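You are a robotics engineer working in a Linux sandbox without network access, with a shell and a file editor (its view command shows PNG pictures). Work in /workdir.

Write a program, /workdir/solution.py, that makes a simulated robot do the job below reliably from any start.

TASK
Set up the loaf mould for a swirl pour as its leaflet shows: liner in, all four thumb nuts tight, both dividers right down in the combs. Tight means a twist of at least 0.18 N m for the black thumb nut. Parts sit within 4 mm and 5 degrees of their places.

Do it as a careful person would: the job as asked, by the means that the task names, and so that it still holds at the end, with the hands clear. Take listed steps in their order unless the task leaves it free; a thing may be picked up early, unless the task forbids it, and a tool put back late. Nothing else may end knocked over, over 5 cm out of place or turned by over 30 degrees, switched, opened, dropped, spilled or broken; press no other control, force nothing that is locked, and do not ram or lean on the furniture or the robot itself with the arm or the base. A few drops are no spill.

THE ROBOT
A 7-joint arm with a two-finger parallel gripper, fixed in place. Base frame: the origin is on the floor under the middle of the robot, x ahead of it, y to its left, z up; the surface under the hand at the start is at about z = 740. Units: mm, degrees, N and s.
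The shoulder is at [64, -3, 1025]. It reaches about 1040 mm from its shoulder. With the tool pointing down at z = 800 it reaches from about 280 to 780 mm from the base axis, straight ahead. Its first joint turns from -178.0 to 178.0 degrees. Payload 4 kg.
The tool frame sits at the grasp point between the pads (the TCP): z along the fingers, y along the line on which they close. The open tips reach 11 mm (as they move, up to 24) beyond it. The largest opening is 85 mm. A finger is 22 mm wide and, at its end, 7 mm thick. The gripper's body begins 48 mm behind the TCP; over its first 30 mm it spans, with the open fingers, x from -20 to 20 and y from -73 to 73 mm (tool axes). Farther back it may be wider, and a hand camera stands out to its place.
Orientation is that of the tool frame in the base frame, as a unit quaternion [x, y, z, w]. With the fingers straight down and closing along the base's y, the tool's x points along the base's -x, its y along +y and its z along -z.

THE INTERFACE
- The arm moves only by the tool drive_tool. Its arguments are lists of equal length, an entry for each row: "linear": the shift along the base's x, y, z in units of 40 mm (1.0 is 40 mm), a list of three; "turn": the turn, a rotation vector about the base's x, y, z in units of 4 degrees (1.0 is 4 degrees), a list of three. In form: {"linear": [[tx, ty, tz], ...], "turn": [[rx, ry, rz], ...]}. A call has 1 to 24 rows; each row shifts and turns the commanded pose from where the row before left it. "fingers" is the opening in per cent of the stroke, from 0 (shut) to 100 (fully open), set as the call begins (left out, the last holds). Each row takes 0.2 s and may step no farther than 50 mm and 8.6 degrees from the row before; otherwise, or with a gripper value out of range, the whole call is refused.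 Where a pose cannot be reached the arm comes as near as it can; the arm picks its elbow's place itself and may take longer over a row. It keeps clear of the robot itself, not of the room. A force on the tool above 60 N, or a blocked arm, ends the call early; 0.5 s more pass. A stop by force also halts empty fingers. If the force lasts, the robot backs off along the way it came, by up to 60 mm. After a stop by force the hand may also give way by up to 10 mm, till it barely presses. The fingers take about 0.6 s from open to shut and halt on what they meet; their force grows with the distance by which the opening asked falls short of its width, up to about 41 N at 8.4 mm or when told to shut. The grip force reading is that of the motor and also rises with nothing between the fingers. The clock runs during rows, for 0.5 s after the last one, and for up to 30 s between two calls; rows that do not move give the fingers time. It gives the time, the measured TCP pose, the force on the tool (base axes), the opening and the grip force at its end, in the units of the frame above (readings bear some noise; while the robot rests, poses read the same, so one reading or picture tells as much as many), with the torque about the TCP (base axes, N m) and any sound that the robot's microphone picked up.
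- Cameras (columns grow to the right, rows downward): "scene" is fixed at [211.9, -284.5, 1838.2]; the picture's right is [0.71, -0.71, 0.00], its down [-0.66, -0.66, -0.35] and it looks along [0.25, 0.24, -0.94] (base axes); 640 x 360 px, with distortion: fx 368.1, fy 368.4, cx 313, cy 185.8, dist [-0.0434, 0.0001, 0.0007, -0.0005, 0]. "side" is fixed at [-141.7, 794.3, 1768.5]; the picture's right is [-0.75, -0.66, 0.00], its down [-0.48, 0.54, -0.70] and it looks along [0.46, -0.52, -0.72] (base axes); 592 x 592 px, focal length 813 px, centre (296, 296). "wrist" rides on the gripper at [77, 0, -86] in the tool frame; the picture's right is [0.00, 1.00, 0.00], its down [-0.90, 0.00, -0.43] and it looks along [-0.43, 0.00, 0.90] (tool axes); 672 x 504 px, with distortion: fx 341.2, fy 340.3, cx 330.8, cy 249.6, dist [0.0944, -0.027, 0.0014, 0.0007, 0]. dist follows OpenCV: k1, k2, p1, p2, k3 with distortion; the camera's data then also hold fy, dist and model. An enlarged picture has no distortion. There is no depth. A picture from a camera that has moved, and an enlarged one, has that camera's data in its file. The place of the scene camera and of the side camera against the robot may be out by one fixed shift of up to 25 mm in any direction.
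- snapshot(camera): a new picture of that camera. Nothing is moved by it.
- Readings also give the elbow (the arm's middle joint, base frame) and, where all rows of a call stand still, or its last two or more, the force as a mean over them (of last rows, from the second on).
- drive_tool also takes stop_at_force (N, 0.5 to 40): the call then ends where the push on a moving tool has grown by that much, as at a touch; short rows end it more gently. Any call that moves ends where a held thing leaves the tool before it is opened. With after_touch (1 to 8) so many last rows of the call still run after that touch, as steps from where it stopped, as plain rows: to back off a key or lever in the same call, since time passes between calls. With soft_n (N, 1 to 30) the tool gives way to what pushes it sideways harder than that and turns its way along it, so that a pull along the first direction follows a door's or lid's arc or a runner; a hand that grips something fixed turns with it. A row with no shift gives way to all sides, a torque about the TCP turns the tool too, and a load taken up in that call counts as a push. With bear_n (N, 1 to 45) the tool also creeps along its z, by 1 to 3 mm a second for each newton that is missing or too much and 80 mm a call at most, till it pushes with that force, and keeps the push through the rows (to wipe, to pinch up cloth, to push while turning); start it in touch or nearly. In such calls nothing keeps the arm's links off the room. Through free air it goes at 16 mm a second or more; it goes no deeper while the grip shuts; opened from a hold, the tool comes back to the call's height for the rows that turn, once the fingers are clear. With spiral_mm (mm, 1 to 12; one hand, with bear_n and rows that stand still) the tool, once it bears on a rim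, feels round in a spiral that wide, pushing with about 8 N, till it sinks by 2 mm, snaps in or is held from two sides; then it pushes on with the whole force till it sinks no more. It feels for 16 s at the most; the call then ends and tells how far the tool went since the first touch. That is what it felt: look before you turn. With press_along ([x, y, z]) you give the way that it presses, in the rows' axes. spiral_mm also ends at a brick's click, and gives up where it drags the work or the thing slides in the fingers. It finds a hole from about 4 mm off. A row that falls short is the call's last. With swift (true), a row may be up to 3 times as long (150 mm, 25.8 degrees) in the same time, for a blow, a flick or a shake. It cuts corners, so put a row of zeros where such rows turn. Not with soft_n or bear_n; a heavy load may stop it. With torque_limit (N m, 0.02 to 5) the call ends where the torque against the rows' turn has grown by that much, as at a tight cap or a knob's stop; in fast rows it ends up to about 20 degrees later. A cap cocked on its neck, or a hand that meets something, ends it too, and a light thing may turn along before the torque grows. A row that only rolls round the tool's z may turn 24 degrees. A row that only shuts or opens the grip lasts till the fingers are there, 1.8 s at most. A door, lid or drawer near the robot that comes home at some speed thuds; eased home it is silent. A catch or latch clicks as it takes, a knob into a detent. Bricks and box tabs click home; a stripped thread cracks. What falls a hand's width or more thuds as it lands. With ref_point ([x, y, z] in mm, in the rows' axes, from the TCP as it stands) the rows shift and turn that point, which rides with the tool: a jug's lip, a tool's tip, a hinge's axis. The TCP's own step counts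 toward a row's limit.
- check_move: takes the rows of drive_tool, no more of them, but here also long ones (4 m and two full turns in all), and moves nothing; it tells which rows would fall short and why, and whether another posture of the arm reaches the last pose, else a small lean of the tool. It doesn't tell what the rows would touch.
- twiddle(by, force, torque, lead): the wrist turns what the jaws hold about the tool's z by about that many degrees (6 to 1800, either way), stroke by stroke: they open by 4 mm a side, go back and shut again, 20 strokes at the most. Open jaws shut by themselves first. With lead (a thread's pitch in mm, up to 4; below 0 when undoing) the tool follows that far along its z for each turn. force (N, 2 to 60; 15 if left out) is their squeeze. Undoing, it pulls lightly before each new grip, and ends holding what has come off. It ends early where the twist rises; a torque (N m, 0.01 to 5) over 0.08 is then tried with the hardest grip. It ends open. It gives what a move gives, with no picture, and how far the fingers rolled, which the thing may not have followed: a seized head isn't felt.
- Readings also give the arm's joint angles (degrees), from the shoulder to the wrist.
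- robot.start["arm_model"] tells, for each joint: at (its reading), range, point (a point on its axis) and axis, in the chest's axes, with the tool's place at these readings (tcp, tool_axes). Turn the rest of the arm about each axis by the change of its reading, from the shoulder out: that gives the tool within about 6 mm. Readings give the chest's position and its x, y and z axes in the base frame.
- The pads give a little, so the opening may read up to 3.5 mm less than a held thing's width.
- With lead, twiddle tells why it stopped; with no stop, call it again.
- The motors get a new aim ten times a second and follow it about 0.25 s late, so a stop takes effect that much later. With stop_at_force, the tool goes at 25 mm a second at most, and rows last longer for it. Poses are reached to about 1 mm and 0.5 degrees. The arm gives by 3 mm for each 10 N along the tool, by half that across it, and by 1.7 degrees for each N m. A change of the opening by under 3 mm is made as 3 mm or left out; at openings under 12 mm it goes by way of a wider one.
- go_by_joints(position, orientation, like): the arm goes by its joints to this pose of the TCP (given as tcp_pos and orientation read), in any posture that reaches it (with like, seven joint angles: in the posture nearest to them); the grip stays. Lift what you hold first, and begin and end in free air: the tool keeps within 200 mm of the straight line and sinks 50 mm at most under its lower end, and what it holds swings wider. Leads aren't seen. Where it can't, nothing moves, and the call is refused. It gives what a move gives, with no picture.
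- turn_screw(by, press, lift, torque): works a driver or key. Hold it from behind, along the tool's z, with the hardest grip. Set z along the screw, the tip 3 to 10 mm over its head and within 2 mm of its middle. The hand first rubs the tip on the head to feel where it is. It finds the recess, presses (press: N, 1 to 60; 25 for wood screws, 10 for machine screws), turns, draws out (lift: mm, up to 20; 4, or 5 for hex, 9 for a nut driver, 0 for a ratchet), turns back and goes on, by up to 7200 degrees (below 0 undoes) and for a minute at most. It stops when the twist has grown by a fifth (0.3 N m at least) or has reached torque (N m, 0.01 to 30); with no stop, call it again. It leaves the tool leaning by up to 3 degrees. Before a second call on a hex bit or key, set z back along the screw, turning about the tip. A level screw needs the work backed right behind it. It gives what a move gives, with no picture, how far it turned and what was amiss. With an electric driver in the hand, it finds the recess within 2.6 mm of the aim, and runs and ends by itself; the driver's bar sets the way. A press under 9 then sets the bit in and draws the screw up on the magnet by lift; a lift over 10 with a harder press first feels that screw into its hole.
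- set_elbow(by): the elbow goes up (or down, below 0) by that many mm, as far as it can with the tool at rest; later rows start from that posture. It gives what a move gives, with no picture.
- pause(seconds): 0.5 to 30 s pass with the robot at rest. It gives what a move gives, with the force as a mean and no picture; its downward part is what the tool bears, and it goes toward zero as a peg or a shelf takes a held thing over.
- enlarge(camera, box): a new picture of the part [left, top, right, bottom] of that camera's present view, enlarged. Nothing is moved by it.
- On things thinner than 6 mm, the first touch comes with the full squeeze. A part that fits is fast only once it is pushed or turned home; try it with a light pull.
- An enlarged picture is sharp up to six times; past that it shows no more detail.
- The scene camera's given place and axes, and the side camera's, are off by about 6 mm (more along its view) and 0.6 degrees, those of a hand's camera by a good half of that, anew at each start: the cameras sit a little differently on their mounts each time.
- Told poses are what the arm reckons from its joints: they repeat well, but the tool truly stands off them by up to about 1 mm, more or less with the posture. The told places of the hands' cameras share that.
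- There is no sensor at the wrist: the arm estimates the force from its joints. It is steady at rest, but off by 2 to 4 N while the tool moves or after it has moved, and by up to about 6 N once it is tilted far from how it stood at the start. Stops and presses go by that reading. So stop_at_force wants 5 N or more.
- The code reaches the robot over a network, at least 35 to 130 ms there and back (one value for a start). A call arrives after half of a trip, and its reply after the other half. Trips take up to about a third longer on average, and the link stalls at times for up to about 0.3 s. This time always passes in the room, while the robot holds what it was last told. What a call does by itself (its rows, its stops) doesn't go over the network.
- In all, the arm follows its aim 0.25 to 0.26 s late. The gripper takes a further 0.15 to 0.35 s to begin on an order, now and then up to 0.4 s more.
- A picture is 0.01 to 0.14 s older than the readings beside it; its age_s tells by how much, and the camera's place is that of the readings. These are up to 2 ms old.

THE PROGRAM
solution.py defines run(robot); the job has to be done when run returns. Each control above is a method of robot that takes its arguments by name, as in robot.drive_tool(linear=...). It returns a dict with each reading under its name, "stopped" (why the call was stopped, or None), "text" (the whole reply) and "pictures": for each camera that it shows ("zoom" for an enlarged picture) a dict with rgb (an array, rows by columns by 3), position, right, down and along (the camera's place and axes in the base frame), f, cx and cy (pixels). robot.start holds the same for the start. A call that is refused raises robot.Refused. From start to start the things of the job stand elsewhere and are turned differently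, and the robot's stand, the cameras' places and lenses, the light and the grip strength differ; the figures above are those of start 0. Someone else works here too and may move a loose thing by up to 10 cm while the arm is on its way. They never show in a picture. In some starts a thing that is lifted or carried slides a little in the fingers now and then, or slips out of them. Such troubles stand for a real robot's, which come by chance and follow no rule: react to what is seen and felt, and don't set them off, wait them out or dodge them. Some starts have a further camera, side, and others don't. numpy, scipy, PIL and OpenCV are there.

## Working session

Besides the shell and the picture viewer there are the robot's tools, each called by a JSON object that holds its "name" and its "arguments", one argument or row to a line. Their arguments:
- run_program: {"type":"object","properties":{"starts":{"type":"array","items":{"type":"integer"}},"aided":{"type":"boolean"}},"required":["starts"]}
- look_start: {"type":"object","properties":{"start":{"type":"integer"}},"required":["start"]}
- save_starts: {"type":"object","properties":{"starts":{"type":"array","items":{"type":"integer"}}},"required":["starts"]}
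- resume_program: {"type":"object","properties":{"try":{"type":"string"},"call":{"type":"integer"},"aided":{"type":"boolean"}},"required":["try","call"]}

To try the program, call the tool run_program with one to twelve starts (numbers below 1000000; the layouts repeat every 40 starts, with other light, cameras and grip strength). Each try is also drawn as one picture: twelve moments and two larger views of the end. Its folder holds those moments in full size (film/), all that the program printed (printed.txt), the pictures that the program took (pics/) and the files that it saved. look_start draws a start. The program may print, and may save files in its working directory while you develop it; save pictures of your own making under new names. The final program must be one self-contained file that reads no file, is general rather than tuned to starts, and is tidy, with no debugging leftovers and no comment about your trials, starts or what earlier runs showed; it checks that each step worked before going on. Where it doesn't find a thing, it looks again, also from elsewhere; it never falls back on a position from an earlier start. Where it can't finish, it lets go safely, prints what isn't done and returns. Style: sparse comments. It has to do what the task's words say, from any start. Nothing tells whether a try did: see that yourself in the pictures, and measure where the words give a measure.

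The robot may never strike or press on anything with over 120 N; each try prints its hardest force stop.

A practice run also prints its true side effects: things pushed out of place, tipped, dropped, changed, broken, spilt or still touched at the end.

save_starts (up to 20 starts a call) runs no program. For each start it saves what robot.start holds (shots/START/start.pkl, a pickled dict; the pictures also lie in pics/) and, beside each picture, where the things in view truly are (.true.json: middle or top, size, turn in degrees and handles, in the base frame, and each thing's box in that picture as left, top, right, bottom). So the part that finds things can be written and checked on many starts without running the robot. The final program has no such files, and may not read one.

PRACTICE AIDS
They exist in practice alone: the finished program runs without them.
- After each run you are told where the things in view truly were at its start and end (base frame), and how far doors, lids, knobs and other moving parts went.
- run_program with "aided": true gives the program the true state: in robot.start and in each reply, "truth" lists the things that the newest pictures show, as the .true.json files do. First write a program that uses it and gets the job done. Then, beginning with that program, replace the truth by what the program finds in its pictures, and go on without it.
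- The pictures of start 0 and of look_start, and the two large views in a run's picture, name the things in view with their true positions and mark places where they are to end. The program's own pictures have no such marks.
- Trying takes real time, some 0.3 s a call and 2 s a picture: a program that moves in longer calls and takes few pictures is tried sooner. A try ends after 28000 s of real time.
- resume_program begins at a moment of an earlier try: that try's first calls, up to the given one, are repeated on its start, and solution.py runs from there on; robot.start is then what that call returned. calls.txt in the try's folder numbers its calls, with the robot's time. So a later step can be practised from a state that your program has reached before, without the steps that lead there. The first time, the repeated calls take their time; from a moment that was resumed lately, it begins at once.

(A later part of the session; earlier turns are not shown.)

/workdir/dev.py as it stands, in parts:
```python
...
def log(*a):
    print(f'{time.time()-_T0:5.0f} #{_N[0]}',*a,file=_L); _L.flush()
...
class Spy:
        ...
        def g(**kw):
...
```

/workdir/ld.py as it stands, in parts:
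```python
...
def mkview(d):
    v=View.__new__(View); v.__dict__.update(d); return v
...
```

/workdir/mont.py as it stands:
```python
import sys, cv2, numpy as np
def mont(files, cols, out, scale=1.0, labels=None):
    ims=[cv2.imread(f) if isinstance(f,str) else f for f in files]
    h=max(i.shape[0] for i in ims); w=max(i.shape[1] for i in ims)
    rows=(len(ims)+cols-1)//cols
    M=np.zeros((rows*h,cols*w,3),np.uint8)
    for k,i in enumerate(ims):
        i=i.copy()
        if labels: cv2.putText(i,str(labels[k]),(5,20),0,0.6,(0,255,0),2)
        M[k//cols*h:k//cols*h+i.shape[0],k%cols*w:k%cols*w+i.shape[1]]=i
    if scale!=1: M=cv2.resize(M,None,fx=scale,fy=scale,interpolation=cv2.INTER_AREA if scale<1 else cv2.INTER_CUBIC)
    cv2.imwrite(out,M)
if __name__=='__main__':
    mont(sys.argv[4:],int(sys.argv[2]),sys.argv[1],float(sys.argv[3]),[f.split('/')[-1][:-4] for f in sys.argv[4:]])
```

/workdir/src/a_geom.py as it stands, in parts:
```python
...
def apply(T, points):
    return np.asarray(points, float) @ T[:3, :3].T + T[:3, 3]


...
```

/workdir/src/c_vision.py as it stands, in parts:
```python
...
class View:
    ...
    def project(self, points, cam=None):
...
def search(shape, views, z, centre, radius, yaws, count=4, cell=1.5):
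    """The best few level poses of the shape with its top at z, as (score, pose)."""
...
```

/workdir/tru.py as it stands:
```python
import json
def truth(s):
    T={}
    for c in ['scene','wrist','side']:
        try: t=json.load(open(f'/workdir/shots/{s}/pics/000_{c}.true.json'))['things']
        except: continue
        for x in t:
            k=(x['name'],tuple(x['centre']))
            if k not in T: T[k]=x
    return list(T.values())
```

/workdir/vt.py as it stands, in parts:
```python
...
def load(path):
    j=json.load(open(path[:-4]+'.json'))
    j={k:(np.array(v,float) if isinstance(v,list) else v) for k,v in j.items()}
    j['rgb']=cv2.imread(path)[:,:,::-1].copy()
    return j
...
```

View /workdir/v/a.png

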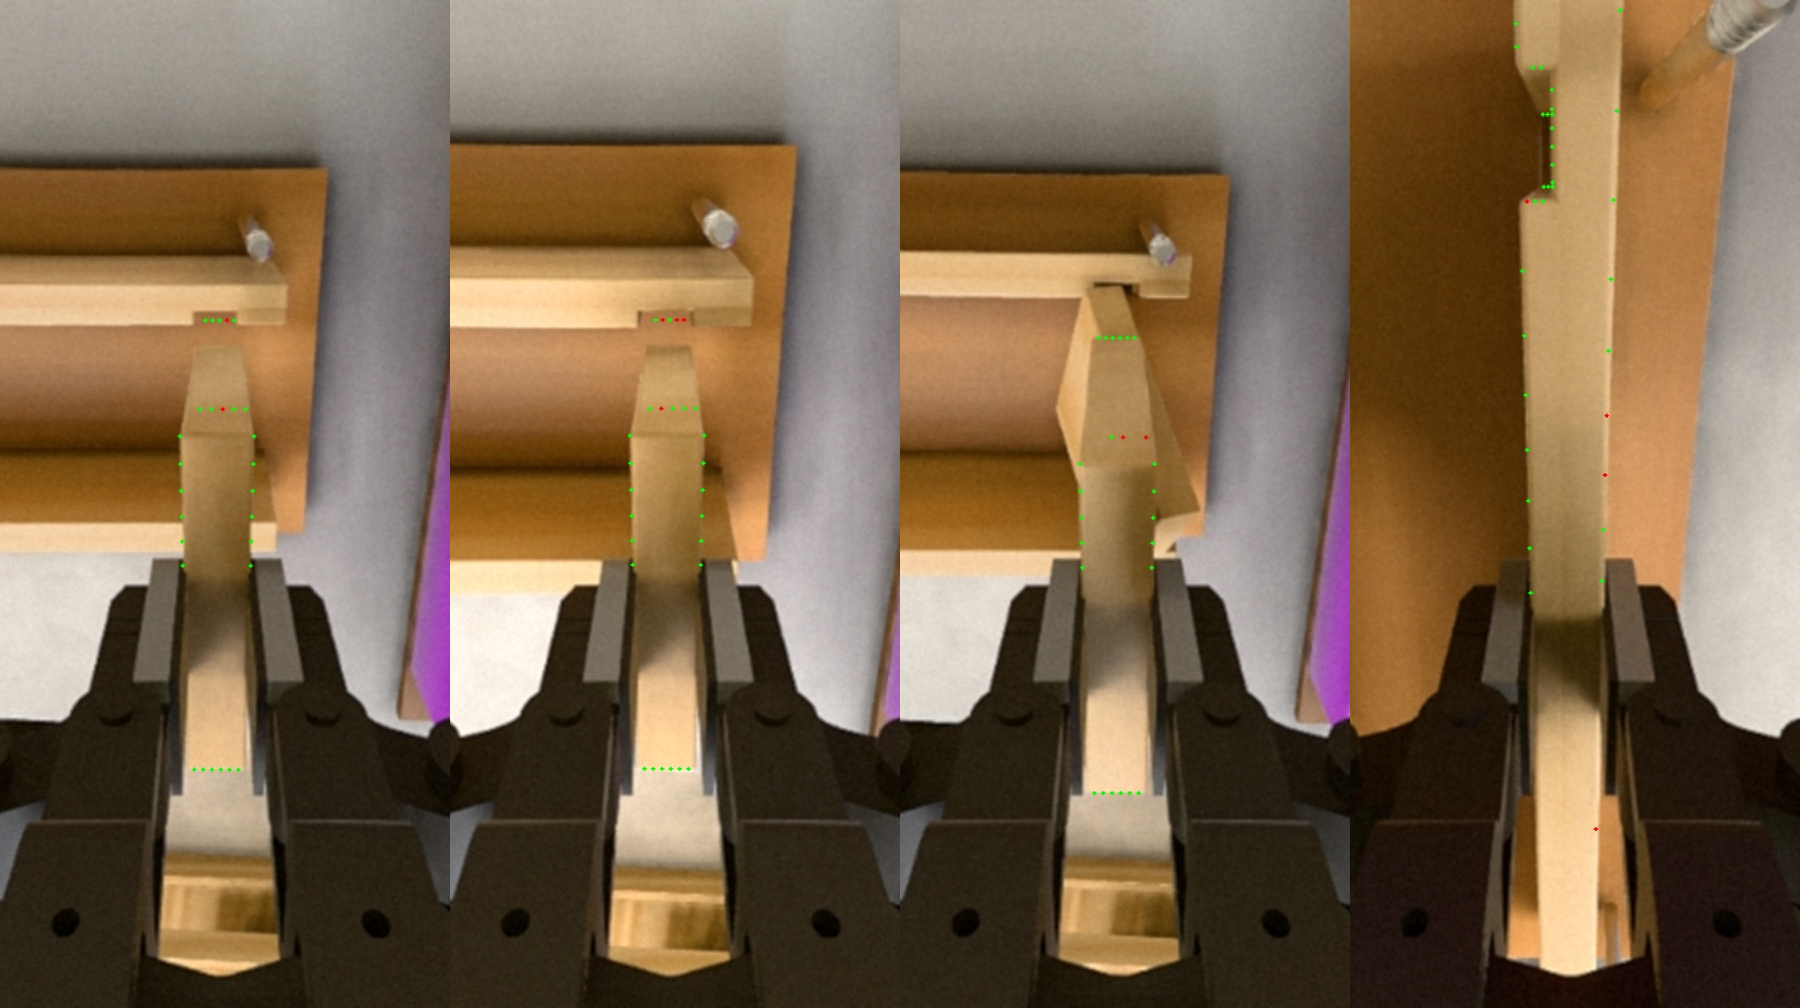

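```bash
cd /workdir && cat ld.py; ls runs/028_start50/pics | head -5; python3 -c "
import cv2; print(cv2.__version__, hasattr(cv2,'createLineSegmentDetector'))"; nproc; cat shots/0/pics/*wrist*.true.json 2>/dev/null | head -c 600; ls shots/0 shots/0/pics; cat src/f_nuts.py
```

```text
import pickle,glob,time
for f in sorted(glob.glob('/workdir/src/[a-z]_*.py')): exec(compile(open(f).read(),f,'exec'))
np.set_printoptions(precision=2,suppress=True,linewidth=200)
from mont import mont
def pz(T): return f'[{T[0,3]:.2f} {T[1,3]:.2f} {T[2,3]:.2f} y{yaw_of(T):.2f} t{tilt_of(T):.2f}]'
def logviews(s):
    log,T=pickle.load(open(f'/workdir/runs/005_start{s}/log.pkl','rb'))
    x=pickle.load(open(f'/workdir/v/cal{s}.pkl','rb'))
    return {t:View(p,85,frame(x[6:9],x[9:12])) for t,st,p in log},T
def mkview(d):
    v=View.__new__(View); v.__dict__.update(d); return v
def shrink(v,k):
    w=mkview(v.__dict__); w.rgb=cv2.resize(v.rgb,None,fx=k,fy=k,interpolation=cv2.INTER_AREA); w.f=v.f*k; w.centre=(v.centre+.5)*k-.5; return w
def crop(fit,k=0,size=150,S=300):
    view,pts,pix,nor=fit.marks[k]
    c=view.project(apply(fit.T,(0,0,-6))); r=norm(view.project(apply(fit.T,(0,0,-6))+22*view.cam[:3,0])-c); sc=S/(2*r)
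    M=np.float32([[sc,0,S/2-sc*c[0]],[0,sc,S/2-sc*c[1]]])
    im=cv2.warpAffine(view.rgb[...,::-1].copy(),M,(S,S),flags=cv2.INTER_CUBIC)
    q=view.project(apply(fit.T,pts)); e=((q-pix)*nor).sum(1)
    for a,x in zip(q,e): cv2.circle(im,tuple(np.rint(((a-c)*sc+S/2)*16).astype(int).tolist()),24,(0,255,0) if abs(x)<.8 else (0,0,255),-1,cv2.LINE_AA,4)
    return im
000_scene.json
000_scene.png
000_side.json
000_side.png
000_wrist.json
4.12.0 True
2
{"time_s": 0.0, "things": [{"name": "grooved mould base", "centre": [476.0, -32.0, 798.0], "size": [330.0, 150.0, 117.0], "yaw": -95.0, "tilt": 0, "foot_top_z": [740.0, 857.0], "box": [-17, 217, 193, 335]}, {"name": "purple mould liner", "centre": [452.0, -275.0, 787.0], "size": [77.0, 245.0, 73.0], "yaw": -90.0, "tilt": 0, "foot_top_z": [751.0, 824.0]}, {"name": "long mould wall", "centre": [419.0, 380.0, 789.0], "size": [290.0, 12.0, 77.0], "yaw": 1.0, "tilt": 0, "foot_top_z": [751.0, 828.0], "box": [362, 121, 389, 367]}, {"name": "short mould wall", "centre": [356.0, 186.0, 785.0], "size": shots/0:
pics
start.pkl

shots/0/pics:
000_scene.json
000_scene.png
000_scene.true.json
000_side.json
000_side.png
000_side.true.json
000_wrist.json
000_wrist.png
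000_wrist.true.json


# ---------------------------------------------------------------- the thumb nuts

KNOB = (0, 0, -5)
NUT_WIDTH, NUT_OPENING = 27.5, 37
NUT_SEAT = WALL_TOP + COMB.size[2] + NUT.size[2]
NUT_TRAVEL = ROD_TOP + NUT.size[2] - NUT_SEAT
THREAD = 6.0
SNUG, TIGHT = 0.1, 0.32


def nut_grasp(spin=15, lean=0, depth=5, aside=0):
    """The hand on two flats of the knob, leaning about the line between them."""
    return frame(KNOB) @ pointing_down((0, 0, 0), spin, lean) @ shift(aside, 0, depth - tip_reach(NUT_WIDTH))


class Nuts:
    def __init__(self, job):
        self.job, self.arm = job, job.arm
        self.spots, self.board = [], None

    def seat(self, rod):
        return shift(*rod, NUT_SEAT)

    def scout(self, y):
        job = self.job
        views = job.overlook(y, 4)
        if y == RIGHT:
            _, T = search(BOARD, views, job.top - 20 + BOARD.size[2], (500, y), 200, np.arange(0, 180, 2), 1)[0]
            fit = Fit([(BOARD, SAME)], T, views, (3, 3, .3, .1, .1, 2), job.solids())
            log('board', pf(fit))
            self.board = fit.T
        self.spots = [p for p in dark_spots(views, (520, y), 340) if not job.in_mould(p)]
        log('spots', *self.spots, DBG[1][:7])

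    def inspect(self, point):
        """The pose of the nut at about this point, from two sides; None if there is none."""
        arm, views = self.arm, []
        outward = rz(np.degrees(np.arctan2(*(point - arm.shoulder)[1::-1])))
        stands = []
        for side in (-100, 100):
            poses = [frame(point) @ outward @ pointing_down((x, side, 155), 0, 25.5) for x in range(-32, -200, -25)]
            stands.append(next((T for T in poses if arm.reaches(T) and self.room(T) > 10), arm.drawn_in(poses[-1])))
        for T in sorted(stands, key=lambda T: norm((T - arm.pose)[:3, 3])):
            self.job.travel(T)
            views.append(arm.look(point))
        for middle in [point] + dark_spots(views, point[:2], 70)[:1]:
            fit = search_nut(views, middle, (11, 11, 11))
            log('nut', middle, pf(fit))
            draw(fit, f'n{_N[0]}', 1)
            if fit.share > 0.7 and fit.seen > 40:
                return fit.T
        return None

    def find(self):
        for y in (None, RIGHT, MIDDLE, LEFT, RIGHT):
            if y is not None:
                self.scout(y)
            while self.spots:
                T = self.inspect(self.spots.pop(0))
                if T is not None:
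                    return T
                if y is None:
                    break
        raise Trouble('no thumb nut in sight')

    def room(self, hand):
        """How far the hand keeps off everything known, with its jaws open or on a nut."""
        job = self.job
        middle = frame(self.board[:3, 3])
        table, wall, leaflet = shift(0, 0, job.top - 20), middle @ shift(0, -285, 0), middle @ shift(215, 0, 0)
        things = job.solids() + [(self.board, BOARD.boxes), (table, SLAB), (wall @ rx(-90), SLAB), (leaflet @ ry(-66), SLAB)]
        things += [(frame(p), np.array([box((-14, 14), (-14, 14), (-20, 10))])) for p in self.spots]
        ours = hand, np.concatenate([hand_boxes(NUT_OPENING), hand_boxes(NUT_WIDTH), CAMERA_AND_WRIST])
        return min(clearance(ours, thing) for thing in things)

    def workable(self, hand):
        return all(self.arm.reaches(P) for P in (hand, hand @ shift(0, 0, -30), shift(0, 0, 40) @ hand))

    def on_rod(self, grip, rod):
        """The best place on the rod for a nut so held, or None."""
        places = [self.seat(rod) @ rz(yaw) for yaw in range(0, 360, 30)]
        hands = [(self.job.base @ place @ inv(grip), place) for place in places]
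        good = [(abs(self.arm.posture(hand)[4]) + abs(self.arm.posture(hand)[6]), place) for hand, place in hands
                if slant(hand) < 34 and self.workable(hand) and self.room(hand) > 0]
        return min(good, key=lambda g: g[0])[1] if good else None

    def pitches(self, grip):
        """(cost, pitch) of the hand that lay a nut so held down upright, on its side or, failing that, on its top."""
        options = []
        for pitch in np.arange(-35, 66, 2.5):
            tilt = tilt_of(pointing_down((0, 0, 0), 0, pitch) @ grip)
            if tilt < 18:
                options.append((100 + 1.5 * tilt + abs(pitch), pitch))
            elif abs(tilt - 90) < 3 or tilt > 177:
                options.append((3 * tilt + abs(pitch), pitch))
        return sorted(options)

    def on_board(self, grip):
        """The hand's pose that lays a nut so held down better on the board, or None."""
        arm = self.arm
        spots = [self.board[:3, 3] + (x, y, 0) for x in (-100, -40, 20) for y in (20, -30)]
        spots = [p for p in spots if all(norm((p - other)[:2]) > 60 for other in self.spots)]
        spots.sort(key=lambda p: abs(norm((p - arm.shoulder)[:2]) - 500))
        for _, pitch in self.pitches(grip)[:3]:
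            for spot in spots:
                hands = []
                for yaw in range(-180, 180, 20):
                    hand = pointing_down(spot, yaw, pitch)
                    low = apply(hand @ grip, NUT.points)[:, 2].min()
                    hand = shift(*(spot - apply(hand @ grip, KNOB))[:2], spot[2] - low + 0.3) @ hand
                    if self.workable(hand):
                        hands.append((abs(arm.posture(hand)[6]), hand))
                for _, hand in sorted(hands, key=lambda h: h[0]):
                    hand = shift(0, 0, np.clip(0.5 - self.room(hand), 0, 2.5)) @ hand
                    if self.room(hand) > 0.4:
                        return hand
        return None

    def plan(self, T, rod):
        """The grasp that brings the nut onto the rod, or else closest to upright."""
        options = []
        for lean in np.arange(-180, 180, 7.5):
            laid = self.pitches(inv(nut_grasp(lean=lean)))
            if not laid:
                continue
            onward = 2 * abs(lean) if abs(lean) <= 30 else laid[0][0]
            for spin in range(15, 360, 30):
                hand = T @ nut_grasp(spin, lean)
                if slant(hand) < 56 and self.workable(hand):
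                    cost = onward + slant(hand) + 0.15 * abs(self.arm.posture(hand)[6])
                    options += [(cost + 8 * (5 - depth) + 3 * abs(aside), (spin, lean, depth, aside))
                                for depth in (5, 3, 1) for aside in (0, -4, 4, -7, 7)]
        for margin in (1.5, 0.3, -1):
            for _, how in sorted(options):
                grasp = nut_grasp(*how)
                if all(self.room(T @ grasp @ shift(0, 0, back)) > margin for back in (0, -15)):
                    if self.on_rod(inv(grasp), rod) is not None or self.on_board(inv(grasp)) is not None:
                        log('plan', np.array(how), margin, f'slant {slant(T @ grasp):.0f}', self.arm.posture(T @ grasp).round())
                        return grasp
        raise Trouble('a thumb nut is out of reach')

    def sight(self, T, sigma, solids=()):
        """The fit of a nut that is expected at T, in a close picture."""
        view = self.arm.look(apply(T, KNOB))
        fits = [Fit([(NUT, SAME)], T @ shift(0, 0, z) @ rz(spin), [view], sigma, solids, (8, 4, 2, 2))
                for spin in (0, -10, 10) for z in (0, -2, 2)]
        fit = max(fits, key=lambda f: round(f.share, 1))
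        draw(fit, f's{_N[0]}', 1)
        return fit

    def take(self, T, grasp):
        job, arm = self.job, self.arm
        job.travel(T @ grasp @ shift(0, 0, -30))
        arm.open_to(NUT_OPENING + 12)
        fit = self.sight(T, (2, 2, 1, 1, 1, 5))
        log('hover', p6(inv(T) @ fit.T), pf(fit))
        if fit.share < 0.6:
            return False
        T = frame((fit.T - T)[:3, 3] * (1, 1, 0)) @ T
        arm.go(T @ grasp @ shift(0, 0, -15), fingers=NUT_OPENING / 0.85)
        arm.go(T @ grasp, stop_at_force=10)
        if not arm.shut_on(NUT_WIDTH - 0.5):
            job.let_go(NUT_OPENING)
            return False
        job.held, job.grip, job.source = NUT, inv(arm.pose) @ T, arm.pose
        arm.rise(30)
        self.in_hand()
        return True

    def in_hand(self):
        """Measures how the nut sits in the fingers."""
        job, arm = self.job, self.arm
        fit = self.sight(arm.pose @ job.grip, (2, 2, 2, 3, 3, 8))
        log('held', p6(inv(arm.pose @ job.grip) @ fit.T), pf(fit), held_truth(job, fit.T))
        if fit.share > 0.6:
            job.grip = inv(arm.pose) @ fit.T

    def turn_over(self):
        job = self.job
        hand = self.on_board(job.grip)
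        if hand is None:
            raise Trouble('no room to turn a thumb nut over')
        log('lay', f'slant {slant(hand):.0f} tilt {tilt_of(hand @ job.grip):.0f}', self.arm.posture(hand))
        job.lay_down(hand, NUT_OPENING)
        self.spots.insert(0, np.r_[apply(hand @ job.grip, KNOB)[:2], TABLE_Z + 19])

    def slip_on(self, place):
        """Slips the held nut over its rod, down to where the thread begins."""
        job, arm = self.job, self.arm
        for _ in range(5):
            job.travel(job.above(place, NUT_TRAVEL + 15))
            self.in_hand()
            if not job.check_mould([arm.look()]):
                job.find_mould()
                continue
            arm.go(job.above(place, NUT_TRAVEL + 5), stop_at_force=10)
            self.in_hand()
            job.check_mould([arm.look()])
            log('REL', p6(inv(job.base @ place) @ arm.pose @ job.grip))
            arm.go(job.above(place, NUT_TRAVEL + 3))
            arm.go(job.above(place, 3), stop_at_force=6, step=2)
            log('height', job.height(place))
            if job.height(place) > NUT_TRAVEL - 5:
                arm.bear(8, 3, spiral_mm=3)
                log('height spiral', job.height(place))
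            self.in_hand()
            if job.height(place) < NUT_TRAVEL - 5:
                return job.let_go(NUT_OPENING)
        raise Trouble('a thumb nut does not go over its rod')

    def put_on(self, rod):
        for _ in range(9):
            try:
                T = self.find()
                if self.take(T, self.plan(T, rod)):
                    place = self.on_rod(self.job.grip, rod)
                    if place is not None:
                        return self.slip_on(place)
                    self.turn_over()
            except Slipped:
                log('SLIPPED nut')
                self.job.held, self.spots = None, []
                self.arm.pause(2)
        raise Trouble('could not put a thumb nut on')

    def measure(self, rod, height):
        """The pose in the mould of the nut on this rod, expected at this height over its seat; None if it is not there."""
        job, arm = self.job, self.arm
        for _ in range(2):
            seat = job.base @ self.seat(rod)
            outward = np.degrees(np.arctan2(*(seat[:3, 3] - arm.shoulder)[1::-1]))
            T = shift(*seat[:2, 3], seat[2, 3] + height) @ rz(outward + 30)
            job.travel(T @ nut_grasp() @ shift(0, 0, -30))
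            if job.check_mould([arm.look()]):
                break
            job.find_mould()
        seat = job.base @ self.seat(rod)
        fit = self.sight(at(T, seat[:3, 3] + (0, 0, height)), (.3, .3, 2, 1, 1, 8))
        log('on rod', rod, (fit.T - seat)[:3, 3], pf(fit), held_truth(job, fit.T, NUT))
        return level(inv(job.base) @ fit.T, NUT_SEAT + (fit.T - seat)[2, 3]) if fit.share > 0.6 else None

    def turn(self, nut, degrees, torque):
        """Turns the nut down; gives how far the fingers rolled and whether the torque was reached."""
        arm, rolled, reached = self.arm, 0, False
        if not 0 < arm.gap - NUT_OPENING + 2 < 8:
            arm.open_to(NUT_OPENING)
        arm.go(self.job.base @ nut @ nut_grasp(depth=6.5), stop_at_force=12)
        for _ in range(6):
            reply = arm.robot.twiddle(by=float(np.clip(degrees - rolled, 6, 1800)), force=15, torque=torque, lead=1.0)
            arm.take(reply)
            rolled, reached = rolled + reply['fingers rolled'], 'torque' in (reply['stopped'] or '')
            log('turned', f'{degrees:.0f}', torque, reply['fingers rolled'], reply['strokes'], reply['stopped'])
            if reached or rolled > degrees - 30:
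                break
        arm.rise(30)
        return rolled, reached

    def run_down(self, rod):
        for _ in range(3):
            self.put_on(rod)
            nut = self.measure(rod, THREAD + 0.5)
            if nut is not None:
                return self.turn(nut, 360 * (THREAD - 0.5), SNUG)
        raise Trouble('a thumb nut does not stay on its rod')

    def tighten(self, rod, torque):
        """Turns the nut until it resists with this torque; gives how far it turned."""
        nut = self.measure(rod, 0.5)
        if nut is None:
            raise Trouble('a thumb nut is not down on its comb')
        rolled, reached = self.turn(nut, 1800, torque)
        if not reached:
            raise Trouble('a thumb nut does not get tight')
        return rolled

    def clamp(self, end):
        """Runs both nuts of a comb down before tightening either, since one alone would tip the comb."""
        job = self.job
        rods = [rod for rod in RODS if rod[0] * end > 0]
        for rod in rods:
            self.run_down(rod)
        save(job, f'down{end}')
        self.tighten(rods[1], SNUG)
        for k in range(6):
            if self.tighten(rods[k % 2], TIGHT) < 40 and k > 1:
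                break
        for rod in rods:
            nut = self.measure(rod, 0)
            if nut is None or nut[2, 3] > NUT_SEAT + 2:
                raise Trouble('a thumb nut is not down on its comb')
            job.placed.append((NUT, nut))
        index = next(k for k, (shape, rel) in enumerate(job.placed) if shape is COMB and rel[0, 3] * end > 0)
        _, place = job.placed.pop(index)
        job.travel(self.arm.drawn_in(at(self.arm.pose, apply(job.base @ place, (0, -15, 100)))))
        fit = job.examine(COMB, place)
        job.placed.insert(index, (COMB, level(inv(job.base) @ fit.T, place[2, 3]) if fit else place))
        save(job, f'done{len(job.placed)}')
```

```bash
cd /workdir && cat >> ld.py <<'E'
import re,json,os
def getview(d,n):
    v=mkview(pickle.load(open(f'{d}/view{n:04d}.pkl','rb')))
    f=[g for g in glob.glob(f'{d}/pics/{n:03d}_*.png')]
    v.rgb=cv2.imread(f[0])[...,::-1].copy(); return v
def sizes(pat='runs/02[78]_*'):
    for d in sorted(glob.glob(pat)):
        for l in open(d+'/log.txt'):
            m=re.search(r'#(\d+) size (.*) grip \[(.*?)\]\[(.*?)\].*TRUTH \[(.*?)\] tilt (\d+)',l)
            if m: yield d,int(m[1]),m[2],np.array(m[3].split(),float),np.array(m[4].split(),float),np.array(m[5].split(),float),int(m[6])
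E
cat > t7.py <<'E'
from ld import *
import sys
name=sys.argv[1]; ims=[]; seen=set()
for d,n,nm,p,r,tr,tilt in sizes():
    if nm!=name or (d in seen): continue
    seen.add(d)
    v=getview(d,n); c=v.project(apply(v.hand,(30,0,0))).astype(int); w=34
    ims.append(v.rgb[(0 if name[0]=='l' else 60):(260 if name[0]!='s' else 420),c[0]-w:c[0]+w,::-1])
mont(ims,len(ims) if name[0]=='s' else 9,'v/a.png',1.5 if name[0]=='s' else 2.4)
E
ls runs/028_start50/pics | sed -n 5,12p; ls runs/028_start50/*.pkl | head -4; python3 t7.py "short wall"
```

```text
000_wrist.json
000_wrist.png
001_wrist.json
001_wrist.png
005_wrist.json
005_wrist.png
010_wrist.json
010_wrist.png
runs/028_start50/st_done1.pkl
runs/028_start50/st_done2.pkl
runs/028_start50/st_held0.pkl
runs/028_start50/st_held1.pklTraceback (most recent call last):
  File "/workdir/t7.py", line 7, in <module>
    v=getview(d,n); c=v.project(apply(v.hand,(30,0,0))).astype(int); w=34
  File "/workdir/ld.py", line 26, in getview
    v.rgb=cv2.imread(f[0])[...,::-1].copy(); return v
                     ~^^^
IndexError: list index out of range
```

```bash
cd /workdir && ls runs/028_start50/pics | grep png | tr '\n' ' '; echo; ls runs/028_start50/ | grep view | tr '\n' ' '; echo; ls runs/027_start0/pics | grep png | tr '\n' ' ' | cut -c1-1500; cat t6.py | head -20
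```

```text
000_scene.png 000_side.png 000_wrist.png 001_wrist.png 005_wrist.png 010_wrist.png 015_wrist.png 021_wrist.png 026_wrist.png 031_wrist.png 037_wrist.png 041_wrist.png 044_wrist.png 049_wrist.png 058_wrist.png 067_wrist.png 075_wrist.png 079_wrist.png 084_wrist.png 087_wrist.png 092_wrist.png 103_wrist.png 106_wrist.png 111_wrist.png 119_wrist.png 127_wrist.png 135_wrist.png 138_wrist.png 143_wrist.png 146_wrist.png 150_wrist.png 158_wrist.png 162_wrist.png 178_wrist.png 181_wrist.png 186_wrist.png 189_wrist.png 193_wrist.png 201_wrist.png 204_wrist.png 207_wrist.png 211_wrist.png 214_wrist.png 217_wrist.png 220_wrist.png 
view0004.pkl view0008.pkl view0012.pkl view0017.pkl view0021.pkl view0025.pkl view0030.pkl view0033.pkl view0036.pkl view0040.pkl view0047.pkl view0054.pkl view0061.pkl view0064.pkl view0068.pkl view0071.pkl view0075.pkl view0084.pkl view0087.pkl view0091.pkl view0098.pkl view0105.pkl view0112.pkl view0115.pkl view0119.pkl view0122.pkl view0126.pkl view0133.pkl view0136.pkl view0148.pkl view0151.pkl view0155.pkl view0158.pkl view0162.pkl view0169.pkl view0172.pkl view0175.pkl view0178.pkl view0181.pkl view0184.pkl view0187.pkl 
000_scene.png 000_side.png 000_wrist.png 001_wrist.png 005_wrist.png 010_wrist.png 015_wrist.png 021_wrist.png 026_wrist.png 031_wrist.png 037_wrist.png 041_wrist.png 044_wrist.png 049_wrist.png 058_wrist.png 062_wrist.png 070_wrist.png 074_wrist.png 079_wrist.png 082_wrist.png 087_wrist.png 096_wrist.png 099_wrist.png 108_wrist.png 111_wrist.png 116_wrist.png 119_wrist.png 124_wrist.png 132_wrist.png 135_wrist.png 143_wrist.png 146_wrist.png 151_wrist.png 154_wrist.png 159_wrist.png 167_wrist.png 170_wrist.png 178_wrist.png 181_wrist.png 186_wrist.png 189_wrist.png 193_wrist.png 201_wrist.png 204_wrist.png 212_wrist.png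 215_wrist.png 220_wrist.png 223_wrist.png 228_wrist.png 237_wrist.png 240_wrist.png 249_wrist.png 252_wrist.png 256_wrist.png 259_wrist.png 264_wrist.png 271_wrist.png 274_wrist.png 283_wrist.png 286_wrist.png 290_wrist.png 294_wrist.png 297_wrist.png 300_wrist.png 304_zoom.png 309_zoom.png 316_zoom.png 322_zoom.png 334_zoom.png 340_zoom.png 346_zoom.png 352_zoom.png 358_zoom.png 359_wrist.png 362_zoom.png 363_wrist.png 367_zoom.png 374_wrist.png 375_zoom.png 388_zoom.png 393_zoom.png 399_zoom.png 405_zoom.png 411_zoom.png 412_wrist.png 415_zoom.png 416_wrist.png 421_zoom.png 424_zoom.png 425_wrist.png 428_zoom.png 429_wrist.png 435_zoom.png 438_zoom.png 439_wrist.png 442_zoom.png 443_wrist.png 448_zoom.png 451_zoom.png 452_wrist.png 455_zoom.png 456_wrist.png 461_zoom.png 464_zoom.png 465_wrist.png 468_zoom.png 469_wrist.png 475_zoom.png 
exec(open('ld.py').read())
from tru import truth
class R:
    start=pickle.load(open('shots/0/start.pkl','rb'))
    def snapshot(s,camera): return s.start
for s in range(40):
    j=Job(R()); T=truth(s); b=[t for t in T if 'base' in t['name']][0]; j.base=shift(*b['centre'][:2],760)@rz(b['yaw'])
    l=[t for t in T if 'liner' in t['name']][0]; spot=shift(*l['centre'][:2],765)@rz(l['yaw']+90)
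    out=[]
    for t in T:
        if 'comb' in t['name']:
            P=shift(*t['centre'][:2],765)@rz(t['yaw']+90)@shift(0,14.5,0)
            r=[]
            for end in (-1,1):
                g=j.plan(COMB,P,j.base@shift(end*ROD_X,0,83)@rz(-90*end),(0,))
                if g: r.append(round(slant(g[0])))
                else:
                    g=j.plan(COMB,P,spot,(0,180)); r.append(('via',g and round(slant(g[0]))))
            if r!=[0,0]: out.append((t['centre'][:2],t['yaw'],r))
    if out: print(s,out)
```

```bash
cd /workdir && python3 - <<'E'
s=open('ld.py').read()
s=s.replace("""    f=[g for g in glob.glob(f'{d}/pics/{n:03d}_*.png')]
    v.rgb=cv2.imread(f[0])""","""    k=sorted(glob.glob(f'{d}/view*.pkl')).index(f'{d}/view{n:04d}.pkl')
    f=sorted([g for g in glob.glob(f'{d}/pics/*.png') if int(g.split('/')[-1].split('_')[0])>1],key=lambda g:int(g.split('/')[-1].split('_')[0]))
    v.rgb=cv2.imread(f[k])""")
open('ld.py','w').write(s)
E
python3 t7.py "short wall"
```

```text
(no output)
```

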